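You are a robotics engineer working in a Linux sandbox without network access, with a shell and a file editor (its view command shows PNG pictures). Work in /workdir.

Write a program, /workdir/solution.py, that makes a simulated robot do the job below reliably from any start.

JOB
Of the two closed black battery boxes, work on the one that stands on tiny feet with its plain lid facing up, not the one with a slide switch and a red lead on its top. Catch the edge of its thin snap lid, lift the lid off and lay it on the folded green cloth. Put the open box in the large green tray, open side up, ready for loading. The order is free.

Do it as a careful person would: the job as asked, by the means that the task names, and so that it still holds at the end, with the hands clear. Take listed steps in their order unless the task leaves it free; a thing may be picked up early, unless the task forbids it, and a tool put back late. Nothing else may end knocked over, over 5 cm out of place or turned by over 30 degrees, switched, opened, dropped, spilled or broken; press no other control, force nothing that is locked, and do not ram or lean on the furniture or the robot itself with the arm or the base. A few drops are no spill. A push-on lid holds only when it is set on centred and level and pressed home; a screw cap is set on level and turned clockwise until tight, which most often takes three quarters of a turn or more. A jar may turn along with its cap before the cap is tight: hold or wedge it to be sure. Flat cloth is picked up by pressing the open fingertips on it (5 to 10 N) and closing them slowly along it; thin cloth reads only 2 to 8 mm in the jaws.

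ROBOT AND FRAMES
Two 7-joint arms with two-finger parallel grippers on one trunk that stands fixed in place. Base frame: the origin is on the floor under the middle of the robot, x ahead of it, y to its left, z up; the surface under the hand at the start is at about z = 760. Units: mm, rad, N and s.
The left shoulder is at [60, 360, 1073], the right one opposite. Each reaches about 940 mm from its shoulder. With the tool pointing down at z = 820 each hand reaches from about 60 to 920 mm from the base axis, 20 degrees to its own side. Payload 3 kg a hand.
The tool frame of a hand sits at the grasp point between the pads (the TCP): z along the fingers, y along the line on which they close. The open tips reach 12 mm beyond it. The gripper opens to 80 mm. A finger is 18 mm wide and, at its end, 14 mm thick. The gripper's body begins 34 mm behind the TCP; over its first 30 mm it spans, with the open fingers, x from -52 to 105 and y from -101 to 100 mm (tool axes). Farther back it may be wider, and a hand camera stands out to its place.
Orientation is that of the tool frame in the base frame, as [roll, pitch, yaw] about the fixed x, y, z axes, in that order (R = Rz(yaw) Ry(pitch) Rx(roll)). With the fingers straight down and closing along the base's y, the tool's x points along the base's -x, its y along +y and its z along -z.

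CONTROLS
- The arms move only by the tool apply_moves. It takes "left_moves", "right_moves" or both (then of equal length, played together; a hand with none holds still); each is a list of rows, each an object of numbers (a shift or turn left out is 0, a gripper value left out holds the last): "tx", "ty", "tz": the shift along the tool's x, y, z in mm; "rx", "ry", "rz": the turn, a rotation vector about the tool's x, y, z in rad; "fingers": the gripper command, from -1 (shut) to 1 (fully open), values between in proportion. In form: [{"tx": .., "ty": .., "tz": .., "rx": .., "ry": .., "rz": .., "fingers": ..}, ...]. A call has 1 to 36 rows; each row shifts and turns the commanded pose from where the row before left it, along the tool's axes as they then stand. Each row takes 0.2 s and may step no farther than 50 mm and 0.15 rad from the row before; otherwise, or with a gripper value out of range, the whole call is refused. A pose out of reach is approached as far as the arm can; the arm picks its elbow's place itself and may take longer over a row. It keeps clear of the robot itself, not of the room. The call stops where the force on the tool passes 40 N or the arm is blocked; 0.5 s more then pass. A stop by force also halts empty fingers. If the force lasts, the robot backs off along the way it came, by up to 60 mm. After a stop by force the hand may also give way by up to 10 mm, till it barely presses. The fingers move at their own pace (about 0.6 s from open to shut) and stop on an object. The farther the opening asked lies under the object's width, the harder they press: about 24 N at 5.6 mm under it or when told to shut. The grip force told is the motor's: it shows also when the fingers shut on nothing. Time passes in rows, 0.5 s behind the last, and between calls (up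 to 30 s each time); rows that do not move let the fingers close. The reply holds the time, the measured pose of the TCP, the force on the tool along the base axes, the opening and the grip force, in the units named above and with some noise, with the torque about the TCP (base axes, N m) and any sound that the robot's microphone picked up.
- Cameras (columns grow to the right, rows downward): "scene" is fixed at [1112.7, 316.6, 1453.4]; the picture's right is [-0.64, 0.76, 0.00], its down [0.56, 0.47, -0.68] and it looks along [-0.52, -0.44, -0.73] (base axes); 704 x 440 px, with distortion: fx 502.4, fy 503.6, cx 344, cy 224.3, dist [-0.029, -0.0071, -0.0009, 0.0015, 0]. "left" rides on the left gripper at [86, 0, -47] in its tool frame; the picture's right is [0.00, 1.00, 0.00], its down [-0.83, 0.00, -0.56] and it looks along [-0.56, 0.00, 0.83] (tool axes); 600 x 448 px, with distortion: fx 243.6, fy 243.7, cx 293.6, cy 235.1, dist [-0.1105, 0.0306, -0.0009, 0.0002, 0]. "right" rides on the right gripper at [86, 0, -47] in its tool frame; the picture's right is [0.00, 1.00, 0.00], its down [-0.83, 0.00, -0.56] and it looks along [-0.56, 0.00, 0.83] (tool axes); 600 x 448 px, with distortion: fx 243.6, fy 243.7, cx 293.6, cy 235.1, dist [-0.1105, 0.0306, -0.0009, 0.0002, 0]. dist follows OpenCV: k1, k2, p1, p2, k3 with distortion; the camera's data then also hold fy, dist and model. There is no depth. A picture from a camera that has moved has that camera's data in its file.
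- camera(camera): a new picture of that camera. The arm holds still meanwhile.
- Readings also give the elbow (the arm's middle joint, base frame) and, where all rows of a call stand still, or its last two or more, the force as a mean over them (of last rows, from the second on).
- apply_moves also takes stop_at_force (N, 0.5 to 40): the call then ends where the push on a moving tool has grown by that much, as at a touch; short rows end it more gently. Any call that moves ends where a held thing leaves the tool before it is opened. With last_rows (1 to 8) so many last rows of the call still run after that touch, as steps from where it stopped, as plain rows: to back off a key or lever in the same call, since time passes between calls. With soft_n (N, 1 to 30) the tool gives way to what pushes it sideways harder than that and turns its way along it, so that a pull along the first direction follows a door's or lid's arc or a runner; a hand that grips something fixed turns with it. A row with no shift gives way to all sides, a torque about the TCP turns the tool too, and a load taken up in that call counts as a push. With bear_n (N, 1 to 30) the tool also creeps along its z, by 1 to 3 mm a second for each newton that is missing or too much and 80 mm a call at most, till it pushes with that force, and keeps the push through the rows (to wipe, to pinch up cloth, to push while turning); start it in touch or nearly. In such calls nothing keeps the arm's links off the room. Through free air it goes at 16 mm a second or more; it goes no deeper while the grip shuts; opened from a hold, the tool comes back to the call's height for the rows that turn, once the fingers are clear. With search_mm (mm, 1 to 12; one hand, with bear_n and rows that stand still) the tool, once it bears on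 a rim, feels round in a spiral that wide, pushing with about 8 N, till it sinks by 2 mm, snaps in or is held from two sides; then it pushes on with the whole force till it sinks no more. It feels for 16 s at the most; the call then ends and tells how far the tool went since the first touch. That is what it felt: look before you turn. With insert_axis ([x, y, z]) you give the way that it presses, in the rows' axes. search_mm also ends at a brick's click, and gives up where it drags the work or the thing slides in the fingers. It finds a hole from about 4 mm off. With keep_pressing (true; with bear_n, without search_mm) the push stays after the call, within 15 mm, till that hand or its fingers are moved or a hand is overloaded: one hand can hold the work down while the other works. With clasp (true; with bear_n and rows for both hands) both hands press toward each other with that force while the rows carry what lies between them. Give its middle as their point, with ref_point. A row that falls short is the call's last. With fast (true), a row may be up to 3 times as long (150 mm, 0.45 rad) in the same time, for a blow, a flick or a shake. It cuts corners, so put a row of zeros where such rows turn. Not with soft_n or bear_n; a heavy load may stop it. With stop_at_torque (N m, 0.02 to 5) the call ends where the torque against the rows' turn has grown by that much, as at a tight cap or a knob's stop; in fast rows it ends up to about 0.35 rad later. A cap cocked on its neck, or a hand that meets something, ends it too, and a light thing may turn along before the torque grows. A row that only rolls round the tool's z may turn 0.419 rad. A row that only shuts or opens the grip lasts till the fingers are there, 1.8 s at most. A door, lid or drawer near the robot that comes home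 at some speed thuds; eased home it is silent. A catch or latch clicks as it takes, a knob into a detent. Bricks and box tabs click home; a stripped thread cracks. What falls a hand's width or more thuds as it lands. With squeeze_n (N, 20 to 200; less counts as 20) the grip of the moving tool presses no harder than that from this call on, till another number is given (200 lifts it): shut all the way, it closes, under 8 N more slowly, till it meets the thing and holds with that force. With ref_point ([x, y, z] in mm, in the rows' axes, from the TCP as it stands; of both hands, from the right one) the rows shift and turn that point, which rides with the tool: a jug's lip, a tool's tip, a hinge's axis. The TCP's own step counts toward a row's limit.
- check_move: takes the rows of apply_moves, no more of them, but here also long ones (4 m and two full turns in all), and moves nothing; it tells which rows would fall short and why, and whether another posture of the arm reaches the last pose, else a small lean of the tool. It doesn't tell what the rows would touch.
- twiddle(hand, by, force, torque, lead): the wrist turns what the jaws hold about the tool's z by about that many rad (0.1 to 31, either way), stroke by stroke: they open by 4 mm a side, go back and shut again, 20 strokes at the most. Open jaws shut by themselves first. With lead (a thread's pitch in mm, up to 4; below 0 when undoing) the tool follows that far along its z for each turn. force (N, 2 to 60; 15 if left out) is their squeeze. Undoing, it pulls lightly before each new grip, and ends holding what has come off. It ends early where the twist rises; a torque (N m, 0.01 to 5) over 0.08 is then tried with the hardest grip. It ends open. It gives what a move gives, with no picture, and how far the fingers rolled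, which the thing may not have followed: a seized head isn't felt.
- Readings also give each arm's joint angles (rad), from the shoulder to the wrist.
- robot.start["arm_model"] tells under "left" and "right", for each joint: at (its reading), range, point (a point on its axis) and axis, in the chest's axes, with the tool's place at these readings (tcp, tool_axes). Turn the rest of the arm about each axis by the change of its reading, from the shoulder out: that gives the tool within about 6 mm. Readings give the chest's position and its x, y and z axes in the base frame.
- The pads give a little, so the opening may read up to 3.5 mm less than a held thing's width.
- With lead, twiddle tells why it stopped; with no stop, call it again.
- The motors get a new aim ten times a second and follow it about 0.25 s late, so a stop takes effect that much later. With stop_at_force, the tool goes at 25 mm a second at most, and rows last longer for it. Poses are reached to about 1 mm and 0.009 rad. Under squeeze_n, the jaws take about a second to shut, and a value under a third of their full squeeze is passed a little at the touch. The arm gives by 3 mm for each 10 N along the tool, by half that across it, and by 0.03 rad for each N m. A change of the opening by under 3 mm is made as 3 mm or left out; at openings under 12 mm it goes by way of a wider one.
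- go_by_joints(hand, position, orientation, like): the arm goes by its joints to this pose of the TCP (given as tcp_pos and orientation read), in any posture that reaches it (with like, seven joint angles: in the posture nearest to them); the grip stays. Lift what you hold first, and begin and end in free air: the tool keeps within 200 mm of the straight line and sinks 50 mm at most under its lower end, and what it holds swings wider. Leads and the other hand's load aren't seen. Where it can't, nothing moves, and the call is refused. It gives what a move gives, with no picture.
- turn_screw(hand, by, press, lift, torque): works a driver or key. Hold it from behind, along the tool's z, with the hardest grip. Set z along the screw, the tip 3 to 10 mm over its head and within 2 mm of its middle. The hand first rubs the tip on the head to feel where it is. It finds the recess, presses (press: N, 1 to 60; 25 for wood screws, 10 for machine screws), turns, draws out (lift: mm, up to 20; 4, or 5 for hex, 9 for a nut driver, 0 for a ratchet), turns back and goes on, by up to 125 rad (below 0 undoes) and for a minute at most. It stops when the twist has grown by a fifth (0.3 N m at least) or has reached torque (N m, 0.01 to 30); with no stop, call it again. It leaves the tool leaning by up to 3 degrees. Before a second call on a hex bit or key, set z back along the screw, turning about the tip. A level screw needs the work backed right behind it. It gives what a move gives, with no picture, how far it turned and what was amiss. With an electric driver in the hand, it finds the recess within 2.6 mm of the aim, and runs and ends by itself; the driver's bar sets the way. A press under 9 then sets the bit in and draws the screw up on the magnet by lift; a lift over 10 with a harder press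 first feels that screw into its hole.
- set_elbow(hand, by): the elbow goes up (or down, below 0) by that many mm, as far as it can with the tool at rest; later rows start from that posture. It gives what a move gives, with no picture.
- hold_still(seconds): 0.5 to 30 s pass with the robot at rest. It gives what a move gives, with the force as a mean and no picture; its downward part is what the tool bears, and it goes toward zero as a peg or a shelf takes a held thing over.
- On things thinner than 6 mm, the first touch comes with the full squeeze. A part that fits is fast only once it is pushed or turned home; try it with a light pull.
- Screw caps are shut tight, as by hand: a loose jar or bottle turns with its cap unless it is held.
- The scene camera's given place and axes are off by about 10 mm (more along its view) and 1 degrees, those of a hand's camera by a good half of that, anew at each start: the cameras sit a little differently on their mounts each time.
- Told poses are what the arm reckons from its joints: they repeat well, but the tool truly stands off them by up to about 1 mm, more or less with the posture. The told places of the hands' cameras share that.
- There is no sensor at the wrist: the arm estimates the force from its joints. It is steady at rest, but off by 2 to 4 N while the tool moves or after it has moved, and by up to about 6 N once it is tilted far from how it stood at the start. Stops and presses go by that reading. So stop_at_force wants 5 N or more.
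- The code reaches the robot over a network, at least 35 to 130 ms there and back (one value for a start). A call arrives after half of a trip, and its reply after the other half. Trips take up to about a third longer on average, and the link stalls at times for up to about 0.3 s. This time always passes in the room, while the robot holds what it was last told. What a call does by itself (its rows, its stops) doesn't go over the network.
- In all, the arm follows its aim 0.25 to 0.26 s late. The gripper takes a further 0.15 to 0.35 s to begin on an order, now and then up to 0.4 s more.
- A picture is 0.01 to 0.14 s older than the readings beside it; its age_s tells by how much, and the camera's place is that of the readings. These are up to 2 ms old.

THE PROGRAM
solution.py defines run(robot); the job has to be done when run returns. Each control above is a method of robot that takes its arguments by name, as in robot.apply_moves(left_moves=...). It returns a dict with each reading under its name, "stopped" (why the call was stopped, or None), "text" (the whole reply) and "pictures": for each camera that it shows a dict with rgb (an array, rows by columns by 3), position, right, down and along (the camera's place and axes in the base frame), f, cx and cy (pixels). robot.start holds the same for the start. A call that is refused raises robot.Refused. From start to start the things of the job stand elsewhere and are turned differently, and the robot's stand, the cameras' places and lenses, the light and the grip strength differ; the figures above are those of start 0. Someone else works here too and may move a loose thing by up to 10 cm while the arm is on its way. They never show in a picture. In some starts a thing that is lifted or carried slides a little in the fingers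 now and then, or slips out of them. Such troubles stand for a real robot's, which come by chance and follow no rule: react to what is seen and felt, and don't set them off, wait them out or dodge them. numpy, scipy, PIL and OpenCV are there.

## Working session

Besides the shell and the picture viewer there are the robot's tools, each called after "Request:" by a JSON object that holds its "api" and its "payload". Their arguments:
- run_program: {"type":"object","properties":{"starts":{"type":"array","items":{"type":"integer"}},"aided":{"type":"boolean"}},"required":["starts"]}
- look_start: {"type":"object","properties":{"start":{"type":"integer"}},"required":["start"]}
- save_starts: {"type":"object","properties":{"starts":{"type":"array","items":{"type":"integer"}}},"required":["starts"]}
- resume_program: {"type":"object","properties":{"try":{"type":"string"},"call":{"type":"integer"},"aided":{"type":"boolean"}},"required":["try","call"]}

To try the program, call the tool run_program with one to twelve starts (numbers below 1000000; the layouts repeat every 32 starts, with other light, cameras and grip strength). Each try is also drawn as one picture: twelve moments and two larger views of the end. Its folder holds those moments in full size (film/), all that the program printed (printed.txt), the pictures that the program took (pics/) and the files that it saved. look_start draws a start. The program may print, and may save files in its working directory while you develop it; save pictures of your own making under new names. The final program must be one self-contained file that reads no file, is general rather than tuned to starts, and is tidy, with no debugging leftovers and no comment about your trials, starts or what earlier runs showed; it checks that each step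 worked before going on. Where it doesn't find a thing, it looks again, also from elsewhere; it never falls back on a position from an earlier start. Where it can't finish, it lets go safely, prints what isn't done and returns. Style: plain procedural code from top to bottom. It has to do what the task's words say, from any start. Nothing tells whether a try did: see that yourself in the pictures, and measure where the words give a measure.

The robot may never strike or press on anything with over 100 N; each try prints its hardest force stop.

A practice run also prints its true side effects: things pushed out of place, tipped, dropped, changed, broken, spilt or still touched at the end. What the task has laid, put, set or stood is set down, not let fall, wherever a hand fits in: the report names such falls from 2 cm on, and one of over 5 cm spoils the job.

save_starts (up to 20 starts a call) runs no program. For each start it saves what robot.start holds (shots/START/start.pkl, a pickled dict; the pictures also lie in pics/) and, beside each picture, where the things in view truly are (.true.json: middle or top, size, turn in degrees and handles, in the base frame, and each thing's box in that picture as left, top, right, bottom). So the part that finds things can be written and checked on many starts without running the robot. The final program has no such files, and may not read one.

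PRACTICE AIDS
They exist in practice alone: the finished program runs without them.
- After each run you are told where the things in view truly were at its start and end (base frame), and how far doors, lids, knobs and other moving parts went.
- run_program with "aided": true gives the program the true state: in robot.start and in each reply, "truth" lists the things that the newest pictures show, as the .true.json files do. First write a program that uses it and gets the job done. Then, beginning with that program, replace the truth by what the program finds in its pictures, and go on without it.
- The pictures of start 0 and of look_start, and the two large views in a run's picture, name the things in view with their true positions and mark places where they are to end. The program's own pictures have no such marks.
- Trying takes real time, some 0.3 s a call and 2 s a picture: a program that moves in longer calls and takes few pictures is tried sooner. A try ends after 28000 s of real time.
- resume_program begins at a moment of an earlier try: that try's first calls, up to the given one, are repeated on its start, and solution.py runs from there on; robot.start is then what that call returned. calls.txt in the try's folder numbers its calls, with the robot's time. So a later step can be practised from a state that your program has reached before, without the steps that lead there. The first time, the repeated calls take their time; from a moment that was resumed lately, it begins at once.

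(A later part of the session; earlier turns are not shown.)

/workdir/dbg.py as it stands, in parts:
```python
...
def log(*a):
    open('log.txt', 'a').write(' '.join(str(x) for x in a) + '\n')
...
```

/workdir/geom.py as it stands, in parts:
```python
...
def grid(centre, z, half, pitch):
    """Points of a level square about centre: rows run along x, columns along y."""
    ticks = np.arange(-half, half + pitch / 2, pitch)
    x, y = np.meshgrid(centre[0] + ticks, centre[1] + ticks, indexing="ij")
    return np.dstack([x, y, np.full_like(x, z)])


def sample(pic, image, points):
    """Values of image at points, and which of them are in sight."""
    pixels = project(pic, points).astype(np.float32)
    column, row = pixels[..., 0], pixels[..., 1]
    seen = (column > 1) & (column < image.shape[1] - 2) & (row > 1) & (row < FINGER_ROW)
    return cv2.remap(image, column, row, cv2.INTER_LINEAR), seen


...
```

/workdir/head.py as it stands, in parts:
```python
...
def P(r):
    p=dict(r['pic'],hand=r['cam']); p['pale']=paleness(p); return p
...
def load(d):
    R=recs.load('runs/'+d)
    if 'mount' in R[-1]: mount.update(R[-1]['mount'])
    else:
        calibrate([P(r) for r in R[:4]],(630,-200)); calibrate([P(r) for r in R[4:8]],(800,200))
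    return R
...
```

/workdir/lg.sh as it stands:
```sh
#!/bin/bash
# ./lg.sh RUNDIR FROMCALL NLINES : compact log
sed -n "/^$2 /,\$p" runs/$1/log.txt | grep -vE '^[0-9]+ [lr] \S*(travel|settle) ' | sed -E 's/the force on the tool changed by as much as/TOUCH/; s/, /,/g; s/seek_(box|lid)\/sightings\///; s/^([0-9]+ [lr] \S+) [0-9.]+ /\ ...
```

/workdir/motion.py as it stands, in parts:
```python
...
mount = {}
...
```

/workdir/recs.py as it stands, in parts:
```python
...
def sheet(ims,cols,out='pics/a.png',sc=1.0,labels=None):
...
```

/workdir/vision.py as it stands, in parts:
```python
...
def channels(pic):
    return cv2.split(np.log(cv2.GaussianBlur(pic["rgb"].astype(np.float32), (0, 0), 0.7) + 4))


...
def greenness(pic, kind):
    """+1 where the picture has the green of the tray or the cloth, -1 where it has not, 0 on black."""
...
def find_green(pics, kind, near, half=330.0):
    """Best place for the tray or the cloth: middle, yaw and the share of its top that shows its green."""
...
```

```bash
cd /workdir && ./lg.sh 048_start103 20 70
```

```text
21 l inspect (box[814,173,770],-94,0) (lid[814,173,779],-94,0)
 thing plain [812.5 172.4 777.5] [175.7 0.5 0. ] 0.99 0.05 0.039 0.1
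23 l move_box/hover (box[814,173,770],-94,0) (lid[814,173,779],-94,0)
 hover [812.4 172.3 777.6] [176. 0.5 0. ] 1.0
24 l move_box [802.2,172.4,808.9] [-3.14,-0.426,-0.075] [1.2,-0.4,1.2] g 42.1 0.0 
25 l move_box [802.7,173.2,778.7] [3.14,-0.433,-0.064] [1.7,0.3,1.7] g 42.1 0.1 
26 l move_box/fingers [802.6,173.2,778.6] [3.14,-0.433,-0.064] [1.6,0.3,1.6] g 32.5 38.1 
27 l move_box [802.6,173.2,821.6] [3.14,-0.433,-0.074] [2.8,1.6,2.1] g 32.5 37.7 
28 l move_box [795.5,63.2,821.3] [3.142,-0.431,-0.072] [1.3,0.7,1.9] g 32.2 37.8 heard: pop
29 l move_box/stand_in_tray [795.0,63.4,930.1] [3.142,-0.431,-0.072] [2.8,0.4,2.1] g 32.2 38.0 
30 l move_box/stand_in_tray/carry [596.9,-114.2,930.3] [-3.136,-0.442,-1.586] [0.6,0.9,0.3] g 32.0 36.9 heard: thud
31 l move_box/stand_in_tray/carry (box[622,-54,771],179,0) (lid[598,-122,908],-178,46)
32 l move_box/stand_in_tray [596.5,-113.7,835.6] [3.138,-0.438,-1.583] [0.7,0.6,-0.8] g 32.0 37.2 
33 l move_box/stand_in_tray [583.5,-31.0,803.8] [-3.14,-0.435,-1.585] [1.8,0.9,3.0] g 32.0 36.8 
34 l move_box/set_down/lower [583.4,-30.4,789.9] [3.14,-0.431,-1.583] [0.5,3.0,0.9] g 31.7 35.7 
35 l move_box/set_down/lower [583.2,-31.3,777.8] [3.141,-0.433,-1.585] [0.4,0.1,1.3] g 31.5 35.1 TOUCH 
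36 l move_box/set_down/let_go/fingers [583.2,-31.3,777.8] [3.141,-0.433,-1.585] [0.2,-0.1,0.4] g 41.6 0.0 
37 l move_box/set_down/let_go/rise [583.1,-31.4,835.6] [3.141,-0.433,-1.585] [0.0,1.4,0.3] g 41.6 0.0 
38 l inspect/travel/rest [540.4,330.8,999.3] [3.136,-0.441,-0.072] [3.2,0.3,2.3] g 41.6 0.1 
42 r inspect (box[740,-70,769],-65,1) (lid[584,-44,764],-179,0)
 thing plain [583.9 -43.8 763. ] [91.2 -1.1 -0.2] 1.0 0.02 0.034 0.08
44 r seek_box/sightings (box[740,-70,769],-65,1) (lid[584,-44,764],-179,0)
48 r inspect (box[740,-70,769],-65,1) (lid[584,-44,764],-179,0)
 thing plain [583.8 -43.9 763.3] [91.2 -1.2 -0.6] 1.0 0.02 0.034 0.09
49 r travel/rest [499.7,-499.8,999.4] [3.138,-0.173,-3.14] [-1.1,0.2,0.8] g 80.1 0.0 
51 l seek_box/sightings (box[740,-70,769],-65,1)
52 l inspect/travel/rest [540.5,330.7,1001.5] [-3.138,-0.435,-0.073] [2.4,0.0,2.5] g 41.6 0.1 
56 r inspect (box[740,-70,769],-65,1) (lid[584,-44,764],-179,0)
 thing hollow [739.5 -70.5 778. ] [25.4 0.1 2.2] 0.79 0.12 0.255 0.33
58 r view (box[740,-70,769],-65,1) (lid[584,-44,764],-179,0)
62 r inspect (box[740,-70,769],-65,1) (lid[584,-44,764],-179,0)
 thing hollow [740. -70.4 777.6] [25.4 0.5 1.4] 0.77 0.11 0.26 0.36
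64 r seek_lid/sightings (box[740,-70,769],-65,1) (lid[584,-44,764],-179,0)
68 r inspect (box[740,-70,769],-65,1) (lid[584,-44,764],-179,0)
 thing plain [583.7 -43.7 763.4] [91. -0.6 -0.7] 1.0 0.02 0.034 0.09
70 r view (box[740,-70,769],-65,1)
 plan 0.2 [583.7 -43.7 763.4] -89 32
72 r pick_lid/come_down_on/lower [582.8,-43.8,786.1] [3.135,0.0,-1.553] [0.4,-2.3,0.3] g 42.1 0.0 
73 r pick_lid/come_down_on/lower [583.5,-43.9,775.4] [3.135,0.0,-1.553] [-1.2,0.3,1.5] g 42.1 0.0 TOUCH 
74 r pick_lid/fingers [583.6,-43.9,775.5] [3.135,0.0,-1.553] [-1.6,-0.8,2.3] g 32.0 18.2 
 picked -0.0 32.0
75 r pick_lid [584.0,-43.4,814.6] [-3.14,-0.005,-1.553] [-1.3,0.2,0.1] g 32.0 18.0 
76 r lay_lid/carry [593.4,-201.7,814.5] [-3.139,0.0,-1.552] [-1.2,0.3,0.9] g 17.2 0.1 the held thing left the tool; the commanded 
77 r lay_lid/set_down/let_go/rise [593.3,-201.4,835.5] [-3.139,0.0,-1.552] [0.2,-0.1,1.1] g 0.3 0.1 
81 r inspect (box[740,-70,769],-65,1) (lid[592,-166,777],-179,24)
 thing hollow [739.3 -70.6 777.7] [25.4 -0.8 -0.2] 0.77 0.13 0.253 0.31
83 r view (box[740,-70,769],-65,1) (lid[592,-166,777],-179,24)
87 r inspect (box[740,-70,769],-65,1) (lid[592,-166,777],-179,24)
 thing plain [ 591.1 -166.4 776.8] [90.9 23.9 -2. ] 1.0 0.02 0.037 0.08
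89 r view (box[740,-70,769],-65,1) (lid[592,-166,777],-179,24)
 plan 4.2 [ 591.1 -166.4 776.8] -88 32
91 r pick_lid/come_down_on/lower [590.5,-166.2,798.4] [3.138,-0.004,-1.534] [-0.8,-0.7,-0.4] g 41.6 0.1 
92 r pick_lid/come_down_on/lower [590.5,-166.5,782.9] [3.138,-0.002,-1.536] [0.1,0.0,0.9] g 41.6 0.1 
93 r pick_lid/fingers [590.5,-166.4,783.0] [3.138,-0.002,-1.536] [0.3,0.1,0.7] g 32.5 17.2 
 picked -5.9 32.5
94 r pick_lid [590.7,-166.7,822.5] [3.14,-0.002,-1.543] [-1.2,0.0,-1.1] g 32.5 17.6 
95 r lay_lid/carry [602.5,-348.1,823.3] [3.14,-0.002,-1.543] [0.4,1.4,0.8] g 32.5 17.6 
96 r lay_lid/carry (box[740,-70,769],-65,1) (lid[603,-348,818],-180,24)
97 r lay_lid/set_down/lower [602.3,-347.7,801.9] [3.14,-0.002,-1.543] [-1.5,-3.0,-0.6] g 32.5 17.8 
98 r lay_lid/set_down/lower [602.6,-348.0,800.7] [3.14,-0.002,-1.543] [-1.1,-2.7,0.9] g 32.5 18.3 TOUCH 
99 r lay_lid/set_down/lower [602.8,-347.9,800.3] [3.14,-0.002,-1.543] [0.7,-1.6,0.7] g 32.5 17.2 TOUCH 
100 r lay_lid/set_down/let_go/fingers [602.8,-347.9,800.2] [3.14,-0.002,-1.543] [0.7,-1.9,0.4] g 42.4 0.0 
101 r lay_lid/set_down/let_go/rise [602.9,-347.7,835.8] [3.14,-0.002,-1.543] [-1.1,-2.2,0.2] g 42.4 0.1 
105 r inspect (box[740,-70,769],-65,1)
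 thing hollow [739.8 -70.2 777.3] [25.2 0.2 -0.7] 0.79 0.11 0.261 0.3
107 r view (box[740,-70,769],-65,1)
111 r inspect (box[740,-70,769],-65,1) (lid[603,-351,781],-179,0)
 thing plain [ 602.2 -350.7 780.5] [90.7 -0.5 -6.3] 1.0 0.04 0.051 0.09
113 r view (box[740,-70,769],-65,1) (lid[603,-351,781],-179,0)
115 r move_box/hover (box[740,-70,769],-65,1)
```

```bash
cd /workdir && ls runs/048_start103 runs/048_start103/film | head -60; sed -n 26,33p runs/048_start103/calls.txt | cut -c1-400; cat recs.py head.py
```

```text
runs/048_start103:
calls.txt
film
film.png
log.txt
pics
printed.txt
rec000.pkl
rec001.pkl
rec002.pkl
rec003.pkl
rec004.pkl
rec005.pkl
rec006.pkl
rec007.pkl
rec008.pkl
rec009.pkl
rec010.pkl
rec011.pkl
rec012.pkl
rec013.pkl
rec014.pkl
rec015.pkl
rec016.pkl
rec017.pkl
rec018.pkl
rec019.pkl
rec020.pkl
rec021.pkl
rec022.pkl
rec023.pkl
rec024.pkl
rec025.pkl
rec026.pkl
rec027.pkl
rec028.pkl
rec029.pkl
rec030.pkl
rec031.pkl
rec032.pkl
rec033.pkl
rec034.pkl
rec035.pkl
rec036.pkl
rec037.pkl
rec038.pkl
rec039.pkl
rec040.pkl
rec041.pkl
rec042.pkl
rec043.pkl
rec044.pkl
rec045.pkl
rec046.pkl
rec047.pkl
solution.py

runs/048_start103/film:
00_0s.png
01_19s.png
26 41.7 s apply_moves
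27 43.7 s apply_moves
28 46.4 s apply_moves
29 48.3 s apply_moves
30 51.5 s apply_moves
31 51.6 s camera
32 54.0 s apply_moves
33 56.4 s apply_moves
import pickle,glob,cv2,numpy as np
def load(d):
    out=[]
    for f in sorted(glob.glob(d+'/rec*.pkl')):
        r=pickle.load(open(f,'rb')); r['pic']['rgb']=cv2.imdecode(r['jpg'],1); out.append(r)
    return out
def sheet(ims,cols,out='pics/a.png',sc=1.0,labels=None):
    ims=[cv2.resize(np.ascontiguousarray(i),None,fx=sc,fy=sc,interpolation=cv2.INTER_AREA if sc<1 else cv2.INTER_CUBIC) for i in ims]
    ims=[i if i.ndim==3 else cv2.cvtColor(i,cv2.COLOR_GRAY2RGB) for i in ims]
    H=max(i.shape[0] for i in ims);W=max(i.shape[1] for i in ims); rows=(len(ims)+cols-1)//cols
    M=np.zeros((rows*H,cols*W,3),np.uint8)
    for k,i in enumerate(ims):
        if labels: cv2.putText(i,str(labels[k]),(3,13),0,0.45,(255,255,0),1)
        M[k//cols*H:k//cols*H+i.shape[0],k%cols*W:k%cols*W+i.shape[1]]=i
    cv2.imwrite(out,M[...,::-1])
if __name__=='__main__':
    import sys
    sc,cols=float(sys.argv[1]),int(sys.argv[2]); ims=[];L=[]
    for a in sys.argv[3:]:
        d,ks=a.split(':'); R=load('runs/'+d)
        for k in ks.split(','):
            for j in (range(int(k.split('-')[0]),min(len(R),int(k.split('-')[1])+1)) if '-' in k[1:] else [int(k)]):
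                ims.append(R[j]['pic']['rgb']); L.append(f"{d} {j} c{R[j]['call']}")
    sheet(ims,cols,sc=sc,labels=L)
for f in ('motion','geom','vision','job'): exec(open(f+'.py').read())
import recs,time,pickle
np.set_printoptions(precision=1,suppress=True,linewidth=200)
log=print
def P(r):
    p=dict(r['pic'],hand=r['cam']); p['pale']=paleness(p); return p
def T(r,n):
    for t in r['truth']:
        if t['name']==n and 'yaw' in t: return np.array(t.get('centre',t.get('top'))),t['yaw']
def load(d):
    R=recs.load('runs/'+d)
    if 'mount' in R[-1]: mount.update(R[-1]['mount'])
    else:
        calibrate([P(r) for r in R[:4]],(630,-200)); calibrate([P(r) for r in R[4:8]],(800,200))
    return R
def crop(p,c,h=60,sc=3,pale=False):
    u=project(p,c).round().astype(int); im=p['rgb'] if not pale else np.uint8(np.clip((p['pale']-3)*90,0,255))
    im=cv2.getRectSubPix(im,(2*h,2*h),(float(u[0]),float(u[1])))
    if not pale: im=(255*(im/255)**0.6).astype(np.uint8)
    return cv2.resize(im,None,fx=sc,fy=sc,interpolation=cv2.INTER_CUBIC)
```

```bash
cd /workdir && ./lg.sh 048_start96 26 75
```

```text
26 l inspect (box[864,123,770],-94,0)
 thing plain [863.7 124.1 775.8] [-3.9 0. -0.3] 0.99 0.02 0.034 0.1
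30 l move_box/hover (box[864,123,770],-94,0) (lid[864,123,779],-94,0)
 hover [863.2 123.2 775.9] [-4. 0. -0.3] 0.89
31 l move_box [853.0,124.0,807.4] [-3.138,-0.44,-0.07] [0.9,-0.3,0.8] g 42.0 0.1 
32 l move_box [853.5,123.7,776.3] [-3.141,-0.431,-0.077] [0.6,1.4,0.3] g 42.0 0.1 
33 l move_box/fingers [853.6,123.7,776.5] [-3.141,-0.431,-0.077] [0.6,1.3,0.6] g 32.8 23.6 
34 l move_box [853.6,124.4,821.6] [-3.141,-0.433,-0.069] [-0.4,0.0,-0.8] g 0.0 18.7 the held thing left the tool; the commanded 
35 l move_box/set_down/let_go/rise [853.7,124.2,835.3] [3.14,-0.435,-0.069] [-0.9,-0.3,-0.2] g 0.0 19.0 
37 l inspect (box[854,125,771],-95,2) (lid[854,124,780],-95,2)
 thing plain [853.1 125.6 776.8] [175.5 -0. -1.2] 0.95 0.02 0.037 0.11
41 l move_box/hover (box[854,125,771],-95,2) (lid[854,124,780],-95,2)
 hover [852.8 124.9 776.8] [175.5 -0. -1.2] 1.0
42 l move_box [843.9,126.1,807.9] [-3.136,-0.436,-0.08] [-0.1,-0.4,-0.5] g 42.0 0.1 
43 l move_box [842.2,125.4,777.8] [3.138,-0.438,-0.077] [0.8,0.1,0.6] g 42.0 0.1 
44 l move_box/fingers [842.2,125.4,777.8] [3.138,-0.438,-0.077] [0.8,0.2,0.6] g 33.0 23.5 
45 l move_box [842.5,126.1,821.6] [-3.14,-0.429,-0.079] [0.3,-0.7,-1.1] g 33.0 23.7 
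46 l move_box [834.4,15.8,821.4] [-3.14,-0.429,-0.08] [0.3,0.4,-0.9] g 33.0 24.6 
47 l move_box/stand_in_tray [834.3,16.0,930.3] [-3.14,-0.429,-0.079] [-0.1,-0.8,-1.4] g 33.0 23.8 
48 l move_box/stand_in_tray/carry [747.7,-96.2,930.5] [3.141,-0.442,-0.227] [0.5,0.4,-1.6] g 33.0 24.7 
49 l move_box/stand_in_tray/carry (box[759,-98,923],-103,2) (lid[759,-99,933],-103,2)
50 l move_box/stand_in_tray [746.7,-96.3,836.0] [3.136,-0.433,-0.224] [0.7,0.1,-0.5] g 33.0 23.6 
51 l move_box/stand_in_tray [655.2,-112.0,802.2] [-3.138,-0.433,-0.225] [-0.2,0.4,-0.9] g 33.0 24.0 
52 l move_box/set_down/lower [655.7,-112.3,790.2] [-3.138,-0.433,-0.225] [0.6,-0.5,-0.5] g 33.0 23.7 
53 l move_box/set_down/lower [655.3,-112.9,778.3] [-3.138,-0.435,-0.225] [0.5,-1.4,0.1] g 32.8 24.1 TOUCH 
54 l move_box/set_down/let_go/fingers [655.3,-113.0,778.3] [-3.138,-0.435,-0.227] [0.6,-1.8,0.1] g 42.8 0.0 
55 l move_box/set_down/let_go/rise [655.1,-112.6,835.0] [-3.138,-0.433,-0.227] [0.4,-0.7,-0.7] g 42.8 0.0 
56 l inspect/travel/rest [538.7,330.1,998.9] [3.138,-0.44,-0.066] [1.1,-0.1,-1.1] g 42.8 0.1 
58 r inspect (box[657,-114,778],-155,90) (lid[652,-123,778],-110,90)
 thing side [ 656.7 -116. 792.5] [147.6 0.2 -2.4] 0.97 0.04 0.027 0.1
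62 r view (box[657,-114,778],-155,90) (lid[652,-123,778],-110,90)
64 r locate_green (box[657,-114,778],-155,90) (lid[652,-123,778],-110,90)
65 r locate_green/travel/rest [499.8,-500.2,1000.6] [-3.14,-0.175,3.141] [-0.5,0.3,-0.4] g 80.0 0.1 
67 l locate_green (box[657,-114,778],-155,90)
68 l move_box/hover/travel/rest [540.5,330.4,1001.0] [3.138,-0.433,-0.072] [-0.8,-0.5,-0.9] g 42.8 0.1 
70 r move_box/hover (box[657,-114,778],-155,90) (lid[652,-123,778],-110,90)
 hover [ 657.5 -116.1 792.5] [148.5 0.3 -2.4] 0.97
71 r move_box [675.0,-126.1,824.2] [3.138,0.002,2.59] [-0.8,-1.5,0.5] g 28.8 0.0 
72 r move_box [675.0,-127.5,794.1] [3.138,0.002,2.599] [-1.2,1.4,0.4] g 28.8 0.2 
73 r move_box/fingers [675.1,-127.5,794.2] [3.138,0.002,2.599] [-1.5,1.4,0.4] g 16.8 24.7 
74 r move_box [674.9,-126.1,827.9] [3.14,0.002,2.59] [-0.7,-1.0,-0.6] g 16.8 24.1 
75 r move_box/stand_in_tray [674.2,-125.4,930.5] [-3.14,0.0,2.59] [1.6,-0.4,-0.6] g 16.8 23.6 
76 r move_box/stand_in_tray/carry [768.4,-92.2,930.9] [3.14,0.004,2.911] [-0.6,-1.6,-0.5] g 16.8 23.9 
77 r move_box/stand_in_tray/carry (box[748,-85,915],-94,90) (lid[745,-94,915],-92,90)
78 r move_box/stand_in_tray/carry [766.3,-91.7,930.2] [3.141,0.003,2.92] [0.1,-1.6,-0.7] g 16.8 24.2 
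79 r move_box/stand_in_tray/carry (box[745,-84,914],-103,90) (lid[743,-94,914],-97,90)
80 r move_box/stand_in_tray/carry [767.4,-91.2,930.3] [-3.142,0.003,2.911] [-0.6,-1.0,-1.3] g 16.8 23.7 
81 r move_box/stand_in_tray/carry (box[747,-84,914],-102,90) (lid[744,-93,915],-96,90)
82 r move_box/bring_aside [617.5,45.7,929.6] [-3.142,0.003,2.911] [-1.3,-1.6,-0.3] g 16.8 23.9 
83 r move_box/set_down/lower [618.5,45.0,804.2] [-3.142,0.003,2.911] [-1.9,-0.9,0.0] g 16.8 23.7 
84 r move_box/set_down/lower [617.4,45.5,792.4] [-3.142,0.003,2.911] [-1.0,-0.3,-0.9] g 16.8 24.2 TOUCH 
85 r move_box/set_down/let_go/fingers [617.4,45.6,792.4] [-3.142,0.003,2.911] [-1.1,-0.2,-0.8] g 26.9 0.1 
86 r move_box/set_down/let_go/rise [617.7,45.8,835.4] [-3.142,0.003,2.911] [0.1,-2.2,-1.2] g 26.9 0.0 
88 r inspect (box[596,53,776],-141,90) (lid[594,43,776],-111,90)
 thing side [597. 51.1 791.3] [166.9 0.5 -2.9] 0.92 0.06 0.031 0.08
92 r move_box/hover (box[596,53,776],-141,90) (lid[594,43,776],-111,90)
 hover [597.2 51.2 791.3] [166.9 0.5 -2.9] 0.95
93 r move_box [616.2,47.8,822.6] [3.142,0.004,2.911] [-0.5,-1.0,0.7] g 29.8 0.0 
94 r move_box [616.8,47.1,792.1] [3.138,-0.002,2.917] [-0.5,0.9,0.0] g 29.8 0.1 
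95 r move_box/fingers [616.9,46.5,792.4] [-3.141,-0.005,2.917] [-0.3,0.9,0.0] g 16.8 23.7 
96 r move_box [616.5,47.1,827.0] [-3.14,0.009,2.916] [-0.1,-0.3,-1.8] g 16.8 24.1 
97 r move_box/stand_in_tray [617.1,46.4,930.5] [-3.14,0.009,2.916] [-1.7,-0.3,-1.1] g 16.8 24.2 
98 r move_box/stand_in_tray/carry [766.8,-91.6,929.1] [-3.14,0.009,2.916] [-1.4,-0.6,0.6] g 16.8 23.5 
99 r move_box/stand_in_tray/carry (box[747,-84,913],-38,90) (lid[745,-93,913],-44,89)
100 r move_box/stand_in_tray/carry [767.0,-91.4,931.3] [3.136,0.006,2.908] [-1.1,-0.5,-1.2] g 16.8 23.9 
101 r move_box/stand_in_tray/carry (box[747,-84,915],-8,90) (lid[745,-93,915],-26,90)
102 r move_box/stand_in_tray/carry [767.7,-91.2,930.3] [-3.14,0.009,2.916] [-1.0,-0.7,0.8] g 16.8 24.2 
103 r move_box/stand_in_tray/carry (box[748,-84,914],-37,90) (lid[746,-93,914],-44,89)
104 r move_box/bring_aside [617.5,45.3,930.9] [-3.14,0.009,2.916] [-0.6,-0.5,-0.9] g 16.8 24.0 
105 r move_box/set_down/lower [618.5,45.2,803.6] [-3.14,0.009,2.916] [1.3,-0.3,0.4] g 16.8 24.2 
106 r move_box/set_down/lower [618.1,45.2,792.2] [-3.14,0.005,2.919] [0.7,-0.6,1.0] g 16.8 24.2 TOUCH 
107 r move_box/set_down/let_go/fingers [618.1,45.2,792.2] [-3.14,0.005,2.919] [0.6,-0.7,1.2] g 26.9 0.0 
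108 r move_box/set_down/let_go/rise [617.8,45.0,835.5] [-3.14,0.005,2.919] [-0.6,-0.2,-2.8] g 26.9 0.1 
110 r inspect (box[598,52,776],-140,90) (lid[596,43,776],-110,90)
 thing side [598.8 50.4 791.5] [166.8 0.2 -2.9] 0.93 0.06 0.033 0.09
```

```bash
cd /workdir && python3 - <<'E'
exec(open('head.py').read())
R=load('runs/048_start96')
ims=[];L=[]
for r in R:
    if r['call'] in (2,4,49,58,62,64,67,77,79,99) :
        p=P(r); f=find_green([p],'tray',np.array([716.,-119]),260)
        print(r['call'],r['who'],f, r['places'].get('tray'))
        if r['call'] in (2,49,58,62,77,99):
            g=greenness(p,'tray')
            ims+= [p['rgb'], np.uint8(127+127*g)]; L+=[r['call']]*2
recs.sheet(ims,4,sc=0.6,labels=L)
E
```

```text
Traceback (most recent call last):
  File "<stdin>", line 2, in <module>
  File "<string>", line 12, in load
IndexError: list index out of range
```

View /workdir/pics/a.png

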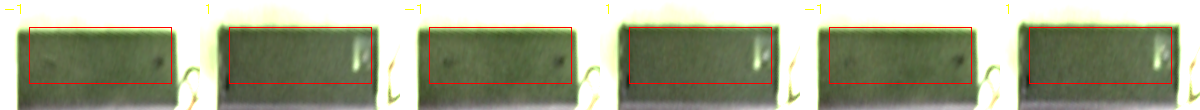

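```bash
cd /workdir && python3 - <<'E'
exec(open('head.py').read())
R=load('048_start96')
ims=[];L=[]
for r in R:
    if r['call'] in (2,4,49,58,62,64,67,77,79,99) :
        p=P(r); f=find_green([p],'tray',np.array([716.,-119]),260)
        print(r['call'],r['who'],f, r['places'].get('tray'))
        if r['call'] in (2,49,58,62,77,99):
            g=greenness(p,'tray')
            ims+= [p['rgb'], np.uint8(127+127*g)]; L+=[r['call']]*2
recs.sheet(ims,4,sc=0.6,labels=L)
E
```

```text
2 prepare/survey {'share': 0.10374908149242401, 'yaw': np.float64(2.722713633111154), 'at': array([ 756.6, -142. ])} None
4 prepare/survey {'share': 0.029167115688323975, 'yaw': np.float64(1.6057029118347832), 'at': array([725.1, -78.2])} None
49 move_box/stand_in_tray/carry {'share': 0.22683213651180267, 'yaw': np.float64(0.0), 'at': array([ 714.5, -114.5])} {'share': 0.9654258489608765, 'yaw': np.float64(0.03490658503988659), 'at': array([ 722.8, -124.1])}
58 seek_box/sightings/inspect {'share': 0.05575361102819443, 'yaw': np.float64(0.9424777960769379), 'at': array([ 801.9, -105.4])} {'share': 0.22790418565273285, 'yaw': np.float64(0.0), 'at': array([ 712.3, -116.6])}
62 view {'share': 0.0, 'yaw': np.float64(0.0), 'at': array([ 966.5, -210.5])} {'share': 0.22790418565273285, 'yaw': np.float64(0.0), 'at': array([ 712.3, -116.6])}
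64 locate_green {'share': 0.00048345502000302076, 'yaw': np.float64(1.3962634015954636), 'at': array([ 962.6, -197.5])} {'share': 0.22790418565273285, 'yaw': np.float64(0.0), 'at': array([ 712.3, -116.6])}
67 locate_green {'share': 0.7984830737113953, 'yaw': np.float64(0.03490658503988659), 'at': array([ 714.2, -111.6])} {'share': 0.22790418565273285, 'yaw': np.float64(0.0), 'at': array([ 712.3, -116.6])}
77 move_box/stand_in_tray/carry {'share': 0.00011086299491580576, 'yaw': np.float64(0.0), 'at': array([543.5,  -0.5])} {'share': 0.7981820106506348, 'yaw': np.float64(0.03490658503988659), 'at': array([ 713.4, -112.5])}
79 move_box/stand_in_tray/carry {'share': 0.0001527537388028577, 'yaw': np.float64(0.0), 'at': array([ 534.5, -336.5])} {'share': 0.7981820106506348, 'yaw': np.float64(0.03490658503988659), 'at': array([ 713.4, -112.5])}
99 move_box/stand_in_tray/carry {'share': 0.0002697435556910932, 'yaw': np.float64(0.5934119456780721), 'at': array([529.7, -54.7])} {'share': 0.7981820106506348, 'yaw': np.float64(0.03490658503988659), 'at': array([ 713.4, -112.5])}
```

View /workdir/pics/a.png

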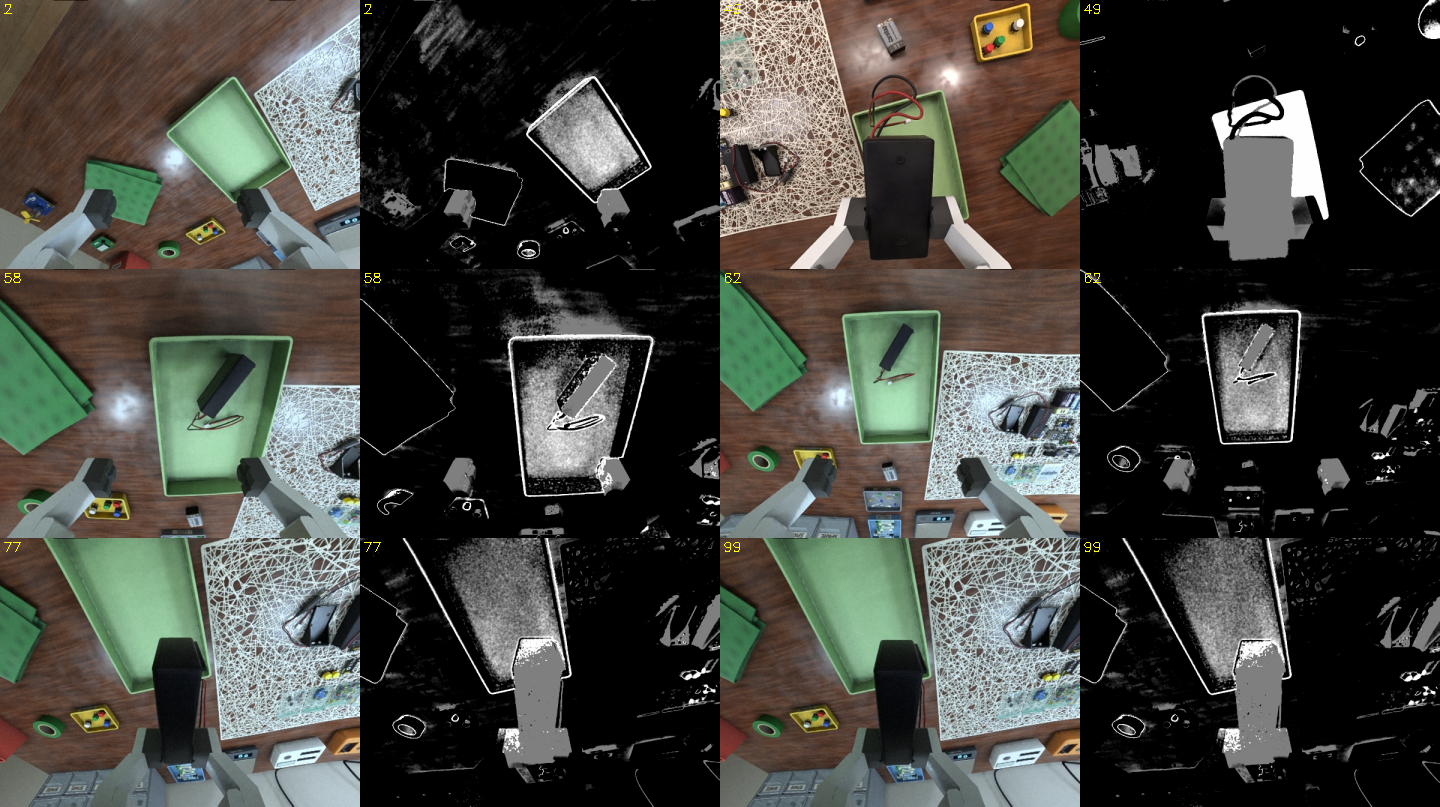

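```bash
cd /workdir && cat > t_wb.py <<'E'
exec(open('head.py').read())
import glob,os
rows=[]
seen=set()
for d in sorted(glob.glob('runs/0*_start*')):
    st=int(d.split('start')[1])
    fs=sorted(glob.glob(d+'/rec*.pkl'))
    if st in seen or len(fs)<14: continue
    R=[]
    for f in fs[:24]:
        r=pickle.load(open(f,'rb')); r['pic']['rgb']=cv2.imdecode(r['jpg'],1); R.append(r)
    if 'mount' not in R[0] or 'survey' not in R[0].get('who',''): continue
    tr=cl=None
    for r in R:
        for t in r['truth']:
            if t['name']=='kit tray' and tr is None: tr=np.array(t.get('centre',t.get('top')))
            if 'cloth' in t['name'] and cl is None: cl=np.array(t.get('centre',t.get('top')))
    if tr is None or cl is None: continue
    seen.add(st); mount.update(R[-1]['mount'])
    for r in R:
        p=dict(r['pic'],hand=r['cam']); ch=np.dstack(channels(p))
        row=dict(st=st,cam=r['cam'],who=r['who'],call=r['call'],gap=r['read'][r['cam']+'_finger_gap'])
        for k,c,z,h in (('tray',tr,763,50),('cloth',cl,779,45)):
            v,s=sample(p,ch,grid(c,z,h,3.0))
            if s.mean()>0.5:
                v=v[s]; row[k]=np.array([np.median(v[:,1]-v[:,0]),np.median(v[:,1]-v[:,2]),np.median(v[:,1])])
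        row['small']=cv2.resize(p['rgb'],(150,112),interpolation=cv2.INTER_AREA)
        rows.append(row)
pickle.dump(rows,open('/tmp/wb.pkl','wb')); print(len(seen),len(rows))
E
python3 t_wb.py; python3 - <<'E'
import pickle,numpy as np,cv2,sys
sys.path.insert(0,'/workdir'); import recs
rows=pickle.load(open('/tmp/wb.pkl','rb'))
ims=[]
for lo,hi in ((75,81),(40,45),(30,35),(0,5)):
    S=np.array([r['small'] for r in rows if lo<=r['gap']<=hi],float)
    if len(S)==0: continue
    print(lo,len(S)); ims.append(np.uint8(np.median(S,0)))
recs.sheet(ims,4,sc=2.4,out='/workdir/pics/a.png')
E
```

```text
Traceback (most recent call last):
  File "/workdir/t_wb.py", line 22, in <module>
    row=dict(st=st,cam=r['cam'],who=r['who'],call=r['call'],gap=r['read'][r['cam']+'_finger_gap'])
                                                                ~~~~~~~~~^^^^^^^^^^^^^^^^^^^^^^^^
KeyError: 'right_finger_gap'
Traceback (most recent call last):
  File "<stdin>", line 3, in <module>
FileNotFoundError: [Errno 2] No such file or directory: '/tmp/wb.pkl'
```

View /workdir/pics/a.png

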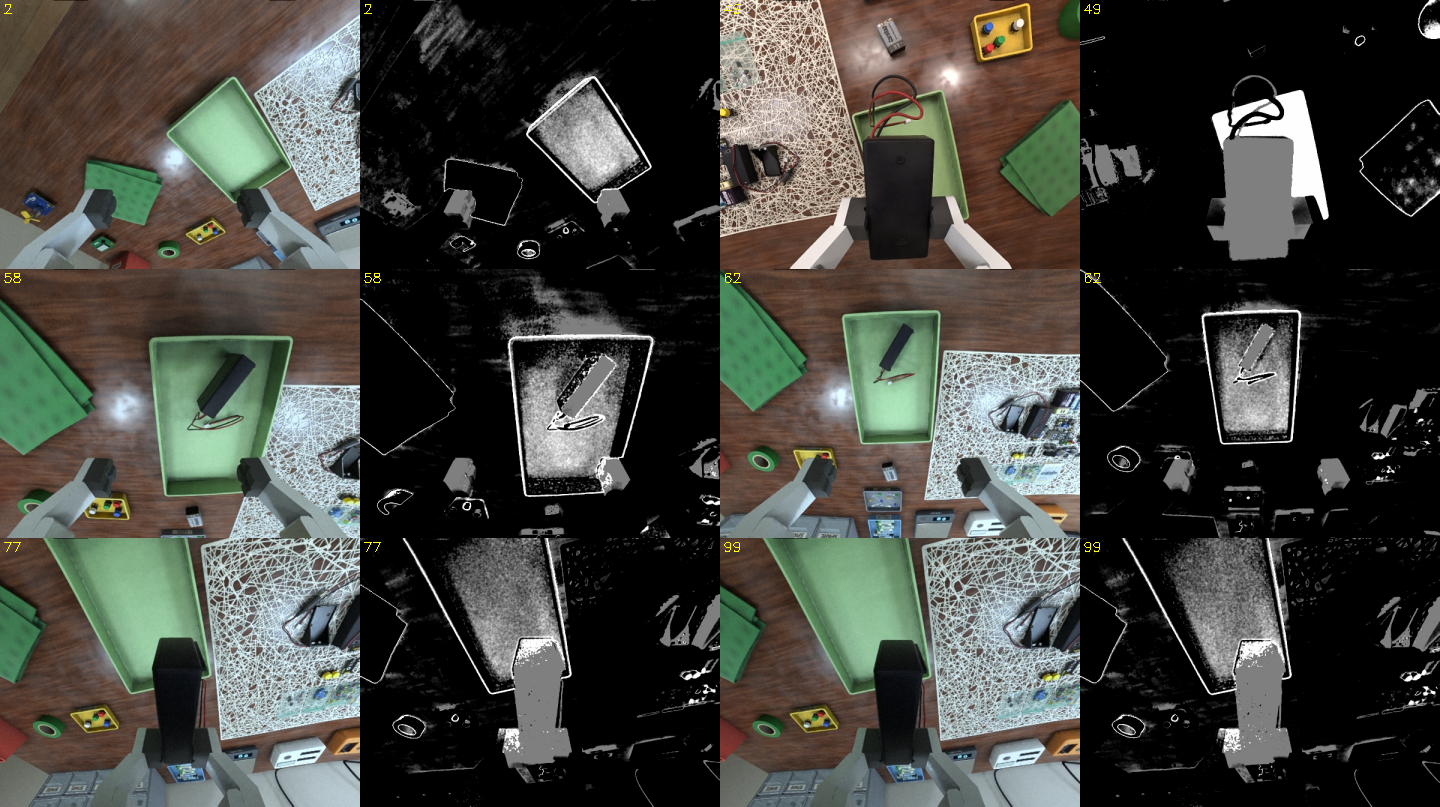

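```bash
cd /workdir && python3 - <<'E'
s=open('t_wb.py').read()
s=s.replace("gap=r['read'][r['cam']+'_finger_gap'])","gap=gapat(d,r['call'],r['cam']))")
s=s.replace("rows=[]","""import re
def gapat(d,call,cam):
    g=80.
    for l in open(d+'/log.txt'):
        m=re.match(r'(\\d+) '+cam[0]+r' .* g ([0-9.]+) ',l)
        if m:
            if int(m[1])>call: break
            g=float(m[2])
    return g
rows=[]""")
open('t_wb.py','w').write(s)
E
python3 t_wb.py && python3 - <<'E'
import pickle,numpy as np,cv2,sys
sys.path.insert(0,'/workdir'); import recs
rows=pickle.load(open('/tmp/wb.pkl','rb'))
ims=[]
for lo,hi in ((75,81),(40,45),(30,35),(0,5)):
    S=np.array([r['small'] for r in rows if lo<=r['gap']<=hi],float)
    if len(S)==0: continue
    print(lo,len(S)); ims.append(np.uint8(np.median(S,0)))
recs.sheet(ims,4,sc=2.4,out='/workdir/pics/a.png')
E
```

```text
53 1272
75 709
40 271
30 236
0 46
```

View /workdir/pics/a.png

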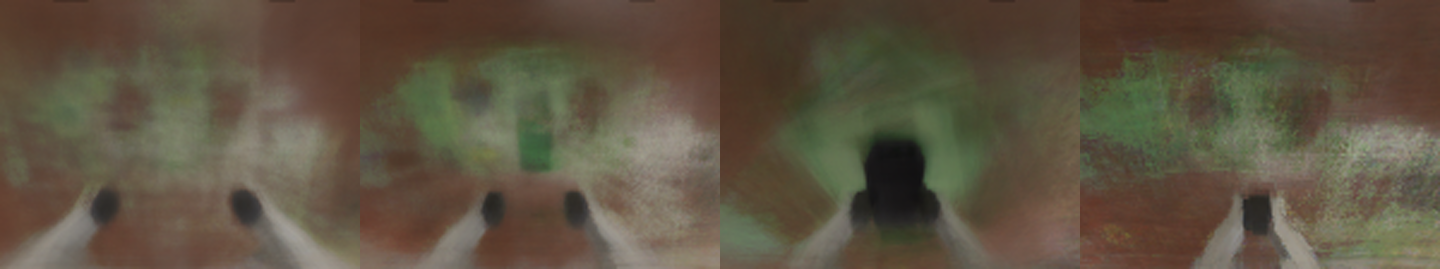

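```bash
cd /workdir && cat > t_wb2.py <<'E'
import pickle,numpy as np,cv2,sys
np.set_printoptions(precision=3,suppress=True,linewidth=200)
rows=pickle.load(open('/tmp/wb.pkl','rb'))
def ratios(v):
    v=np.log(v.reshape(-1,3).astype(float)+4); return np.array([np.median(v[:,1]-v[:,0]),np.median(v[:,1]-v[:,2]),np.median(v[:,1])])
ref={}
for r in rows:
    if 'survey' in r['who']:
        s=r['small']
        f=ratios(np.concatenate([s[98:104,24:30].reshape(-1,3),s[98:104,118:124].reshape(-1,3)]))
        ref.setdefault((r['st'],r['cam']),[]).append([f,ratios(s[:78])])
ref={k:np.median(v,0) for k,v in ref.items()}
for kind in ('tray','cloth'):
  for cam in ('right','left'):
    A=np.array([r[kind] for r in rows if kind in r and r['cam']==cam]); F=np.array([ref[r['st'],cam] for r in rows if kind in r and r['cam']==cam])
    if not len(A): continue
    for n,B in (('raw',A),('finger',A-F[:,0]),('median',A-F[:,1])):
        print(kind,cam,n,len(B),'mean',B.mean(0),'sd',B.std(0),'1%',np.percentile(B,1,0),'99%',np.percentile(B,99,0))
F=np.array([v[0] for v in ref.values()]); print(F.mean(0),F.std(0),F.min(0),F.max(0)); print(ref[96,'right'])
import matplotlib; matplotlib.use('Agg'); import matplotlib.pyplot as plt
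fig,ax=plt.subplots(1,2,figsize=(13,6))
for kind,c in (('tray','g'),('cloth','b')):
    A=np.array([r[kind] for r in rows if kind in r]); F=np.array([ref[r['st'],r['cam']] for r in rows if kind in r])
    ax[0].plot(A[:,0],A[:,1],c+'.',ms=3); B=A-F[:,0]; ax[1].plot(B[:,0],B[:,1],c+'.',ms=3)
for a in ax: a.grid(); a.set_xlabel('over red'); a.set_ylabel('over blue')
plt.tight_layout(); plt.savefig('pics/a.png',dpi=80)
E
python3 t_wb2.py
```

```text
tray right raw 695 mean [0.141 0.299 4.991] sd [0.04  0.045 0.313] 1% [0.001 0.136 3.562] 99% [0.27  0.371 5.421]
tray right finger 695 mean [0.185 0.231 0.178] sd [0.027 0.041 0.32 ] 1% [ 0.046  0.053 -1.106] 99% [0.23  0.312 0.695]
tray right median 695 mean [0.438 0.044 0.728] sd [0.031 0.038 0.3  ] 1% [ 0.307 -0.122 -0.69 ] 99% [0.49  0.107 1.1  ]
tray left raw 100 mean [0.105 0.249 4.459] sd [0.085 0.173 0.678] 1% [-0.076 -0.082  3.287] 99% [0.224 0.443 5.236]
tray left finger 100 mean [ 0.109  0.248 -0.517] sd [0.081 0.17  0.688] 1% [-0.04  -0.073 -1.72 ] 99% [0.19  0.418 0.325]
tray left median 100 mean [ 0.18   0.174 -0.24 ] sd [0.082 0.168 0.689] 1% [ 0.031 -0.132 -1.381] 99% [0.264 0.332 0.52 ]
cloth right raw 420 mean [0.492 0.475 4.705] sd [0.058 0.044 0.193] 1% [0.368 0.375 4.181] 99% [0.643 0.555 5.026]
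cloth right finger 420 mean [ 0.535  0.408 -0.113] sd [0.044 0.044 0.201] 1% [ 0.441  0.306 -0.64 ] 99% [0.622 0.498 0.293]
cloth right median 420 mean [0.789 0.22  0.44 ] sd [0.048 0.041 0.172] 1% [ 0.677  0.122 -0.006] 99% [0.875 0.291 0.693]
cloth left raw 31 mean [0.471 0.471 4.65 ] sd [0.039 0.037 0.11 ] 1% [0.394 0.405 4.41 ] 99% [0.558 0.539 4.845]
cloth left finger 31 mean [ 0.48   0.468 -0.338] sd [0.038 0.032 0.14 ] 1% [ 0.421  0.407 -0.586] 99% [ 0.555  0.539 -0.1  ]
cloth left median 31 mean [ 0.55   0.396 -0.064] sd [0.036 0.03  0.087] 1% [ 0.494  0.352 -0.257] 99% [0.615 0.456 0.085]
[-0.024  0.034  4.894] [0.04  0.048 0.177] [-0.156 -0.052  4.473] [0.096 0.152 5.254]
[[ 0.096  0.007  4.668]
 [-0.174  0.175  4.369]]Traceback (most recent call last):
  File "/workdir/t_wb2.py", line 20, in <module>
    import matplotlib; matplotlib.use('Agg'); import matplotlib.pyplot as plt
    ^^^^^^^^^^^^^^^^^
ModuleNotFoundError: No module named 'matplotlib'
```

```bash
cd /workdir && ls runs/048_start96/pics | head; cat t_cast.py | head -40; python3 -c "
import pickle;s=pickle.load(open('shots/0/start.pkl','rb'));print(s['pictures'].keys(), s['pictures']['left'].keys())"
```

```text
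000_left.json
000_left.png
000_right.json
000_right.png
000_scene.json
000_scene.png
002_right.json
002_right.png
005_right.json
005_right.png
exec(open('head.py').read())
import json
FINGER_ROW=440
for s in range(32):
    S=pickle.load(open(f'shots/{s}/start.pkl','rb')); o=[]
    tr=json.load(open(f'shots/{s}/pics/000_scene.true.json')) if 0 else None
    import glob
    items={}
    for f in glob.glob(f'shots/{s}/**/*.true.json',recursive=True):
        j=json.load(open(f)); j=j if isinstance(j,list) else j.get('things',j)
        for t in j:
            if 'yaw' in t: items[t['name']]=t
    for h in ('left','right'):
        p=dict(S['pictures'][h],hand=h); r,g,b=channels(p)
        f=np.concatenate([np.dstack([g,g-r,g-b])[400:425,95:125].reshape(-1,3),np.dstack([g,g-r,g-b])[400:425,470:500].reshape(-1,3)])
        o.append(h[0]+' fin '+str(np.round(np.median(f,0).astype(float)[1:],2).tolist()))
        for n,z,hh in (('kit tray',762,35),('folded cleaning cloth',780,35)):
            if n in items:
                c=items[n].get('top',items[n].get('centre')); v,seen=sample(p,np.dstack([g,g-r,g-b]),grid(c,z,hh,3.))
                seen&=v[...,1]>0
                if seen.mean()>0.6: o.append(n[:4]+str(np.round(np.median(v[seen],0).astype(float)[1:],2).tolist()))
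    print(s,*o, S['pictures']['left']['f'],S['pictures']['right']['f'])
dict_keys(['scene', 'right', 'left']) dict_keys(['position', 'right', 'down', 'along', 'f', 'cx', 'cy', 'fy', 'dist', 'model', 'age_s', 'rgb'])
```

```bash
cd /workdir && cat > t_wb3.py <<'E'
import pickle,numpy as np,cv2,glob
np.set_printoptions(precision=3,suppress=True,linewidth=200)
rows=pickle.load(open('/tmp/wb.pkl','rb'))
def ratios(v):
    v=np.log(v.reshape(-1,3).astype(float)+4); return np.array([np.median(v[:,1]-v[:,0]),np.median(v[:,1]-v[:,2]),np.median(v[:,1])])
ref={}
for st in {r['st'] for r in rows}:
    d=sorted(glob.glob(f'runs/0*_start{st}'))[0]
    for cam in ('left','right'):
        s=cv2.imread(f'{d}/pics/000_{cam}.png')[...,::-1]
        ref[st,cam]=np.array([ratios(np.concatenate([s[395:415,100:120].reshape(-1,3),s[395:415,470:490].reshape(-1,3)])),ratios(s[:310]),ratios(s[395:415,100:120]),ratios(s[395:415,470:490])])
ok=lambda r,kind: kind in r and ('survey' in r['who'] or r['who']=='view' or 'inspect' in r['who'])
for kind in ('tray','cloth'):
  for cam in ('right','left'):
    A=np.array([r[kind] for r in rows if ok(r,kind) and r['cam']==cam]); F=np.array([ref[r['st'],cam] for r in rows if ok(r,kind) and r['cam']==cam])
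    if not len(A): continue
    for n,B in (('raw',A),('finger',A-F[:,0]),('median',A-F[:,1])):
        print(kind,cam,n,len(B),'mean',B.mean(0)[:2],'sd',B.std(0)[:2],'2%',np.percentile(B,2,0)[:2],'98%',np.percentile(B,98,0)[:2])
for cam in ('left','right'):
    F=np.array([v for k,v in ref.items() if k[1]==cam]); print(cam,F.mean(0),F.std(0),sep='\n')
print(ref[96,'right'])
E
python3 t_wb3.py; python3 - <<'E'
import cv2,glob,sys,numpy as np
sys.path.insert(0,'/workdir'); import recs
ims=[]
for st in (96,97,98,99):
  for cam in ('left','right'):
    s=cv2.imread(f'/workdir/runs/048_start{st}/pics/000_{cam}.png')[...,::-1].copy()
    for c in (100,470): cv2.rectangle(s,(c,395),(c+20,415),(255,0,0),1)
    ims.append(s[280:])
recs.sheet(ims,2,sc=0.8,out='/workdir/pics/a.png')
E
```

```text
tray right raw 528 mean [0.145 0.304] sd [0.032 0.033] 2% [0.086 0.222] 98% [0.211 0.368]
tray right finger 528 mean [0.187 0.244] sd [0.023 0.037] 2% [0.147 0.169] 98% [0.247 0.316]
tray right median 528 mean [0.492 0.058] sd [0.047 0.022] 2% [0.312 0.012] 98% [0.536 0.104]
tray left raw 47 mean [0.166 0.373] sd [0.03  0.034] 2% [0.111 0.309] 98% [0.224 0.443]
tray left finger 47 mean [0.211 0.308] sd [0.032 0.035] 2% [0.153 0.245] 98% [0.266 0.369]
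tray left median 47 mean [0.528 0.151] sd [0.022 0.027] 2% [0.468 0.081] 98% [0.554 0.185]
cloth right raw 376 mean [0.494 0.477] sd [0.057 0.045] 2% [0.379 0.384] 98% [0.597 0.551]
cloth right finger 376 mean [0.535 0.418] sd [0.048 0.052] 2% [0.442 0.308] 98% [0.627 0.505]
cloth right median 376 mean [0.839 0.23 ] sd [0.067 0.041] 2% [0.637 0.141] 98% [0.924 0.294]
left
[[-0.05   0.07   4.707]
 [-0.364  0.218  4.185]
 [-0.048  0.056  4.776]
 [-0.051  0.077  4.649]]
[[0.045 0.046 0.206]
 [0.033 0.036 0.114]
 [0.049 0.062 0.276]
 [0.046 0.045 0.244]]
right
[[-0.04   0.058  4.852]
 [-0.347  0.246  4.167]
 [-0.031  0.045  4.889]
 [-0.051  0.075  4.791]]
[[0.047 0.048 0.195]
 [0.058 0.036 0.121]
 [0.048 0.051 0.191]
 [0.049 0.051 0.272]]
[[ 0.129 -0.067  5.118]
 [-0.22   0.162  4.263]
 [ 0.135 -0.069  5.088]
 [ 0.123 -0.064  5.136]]
```

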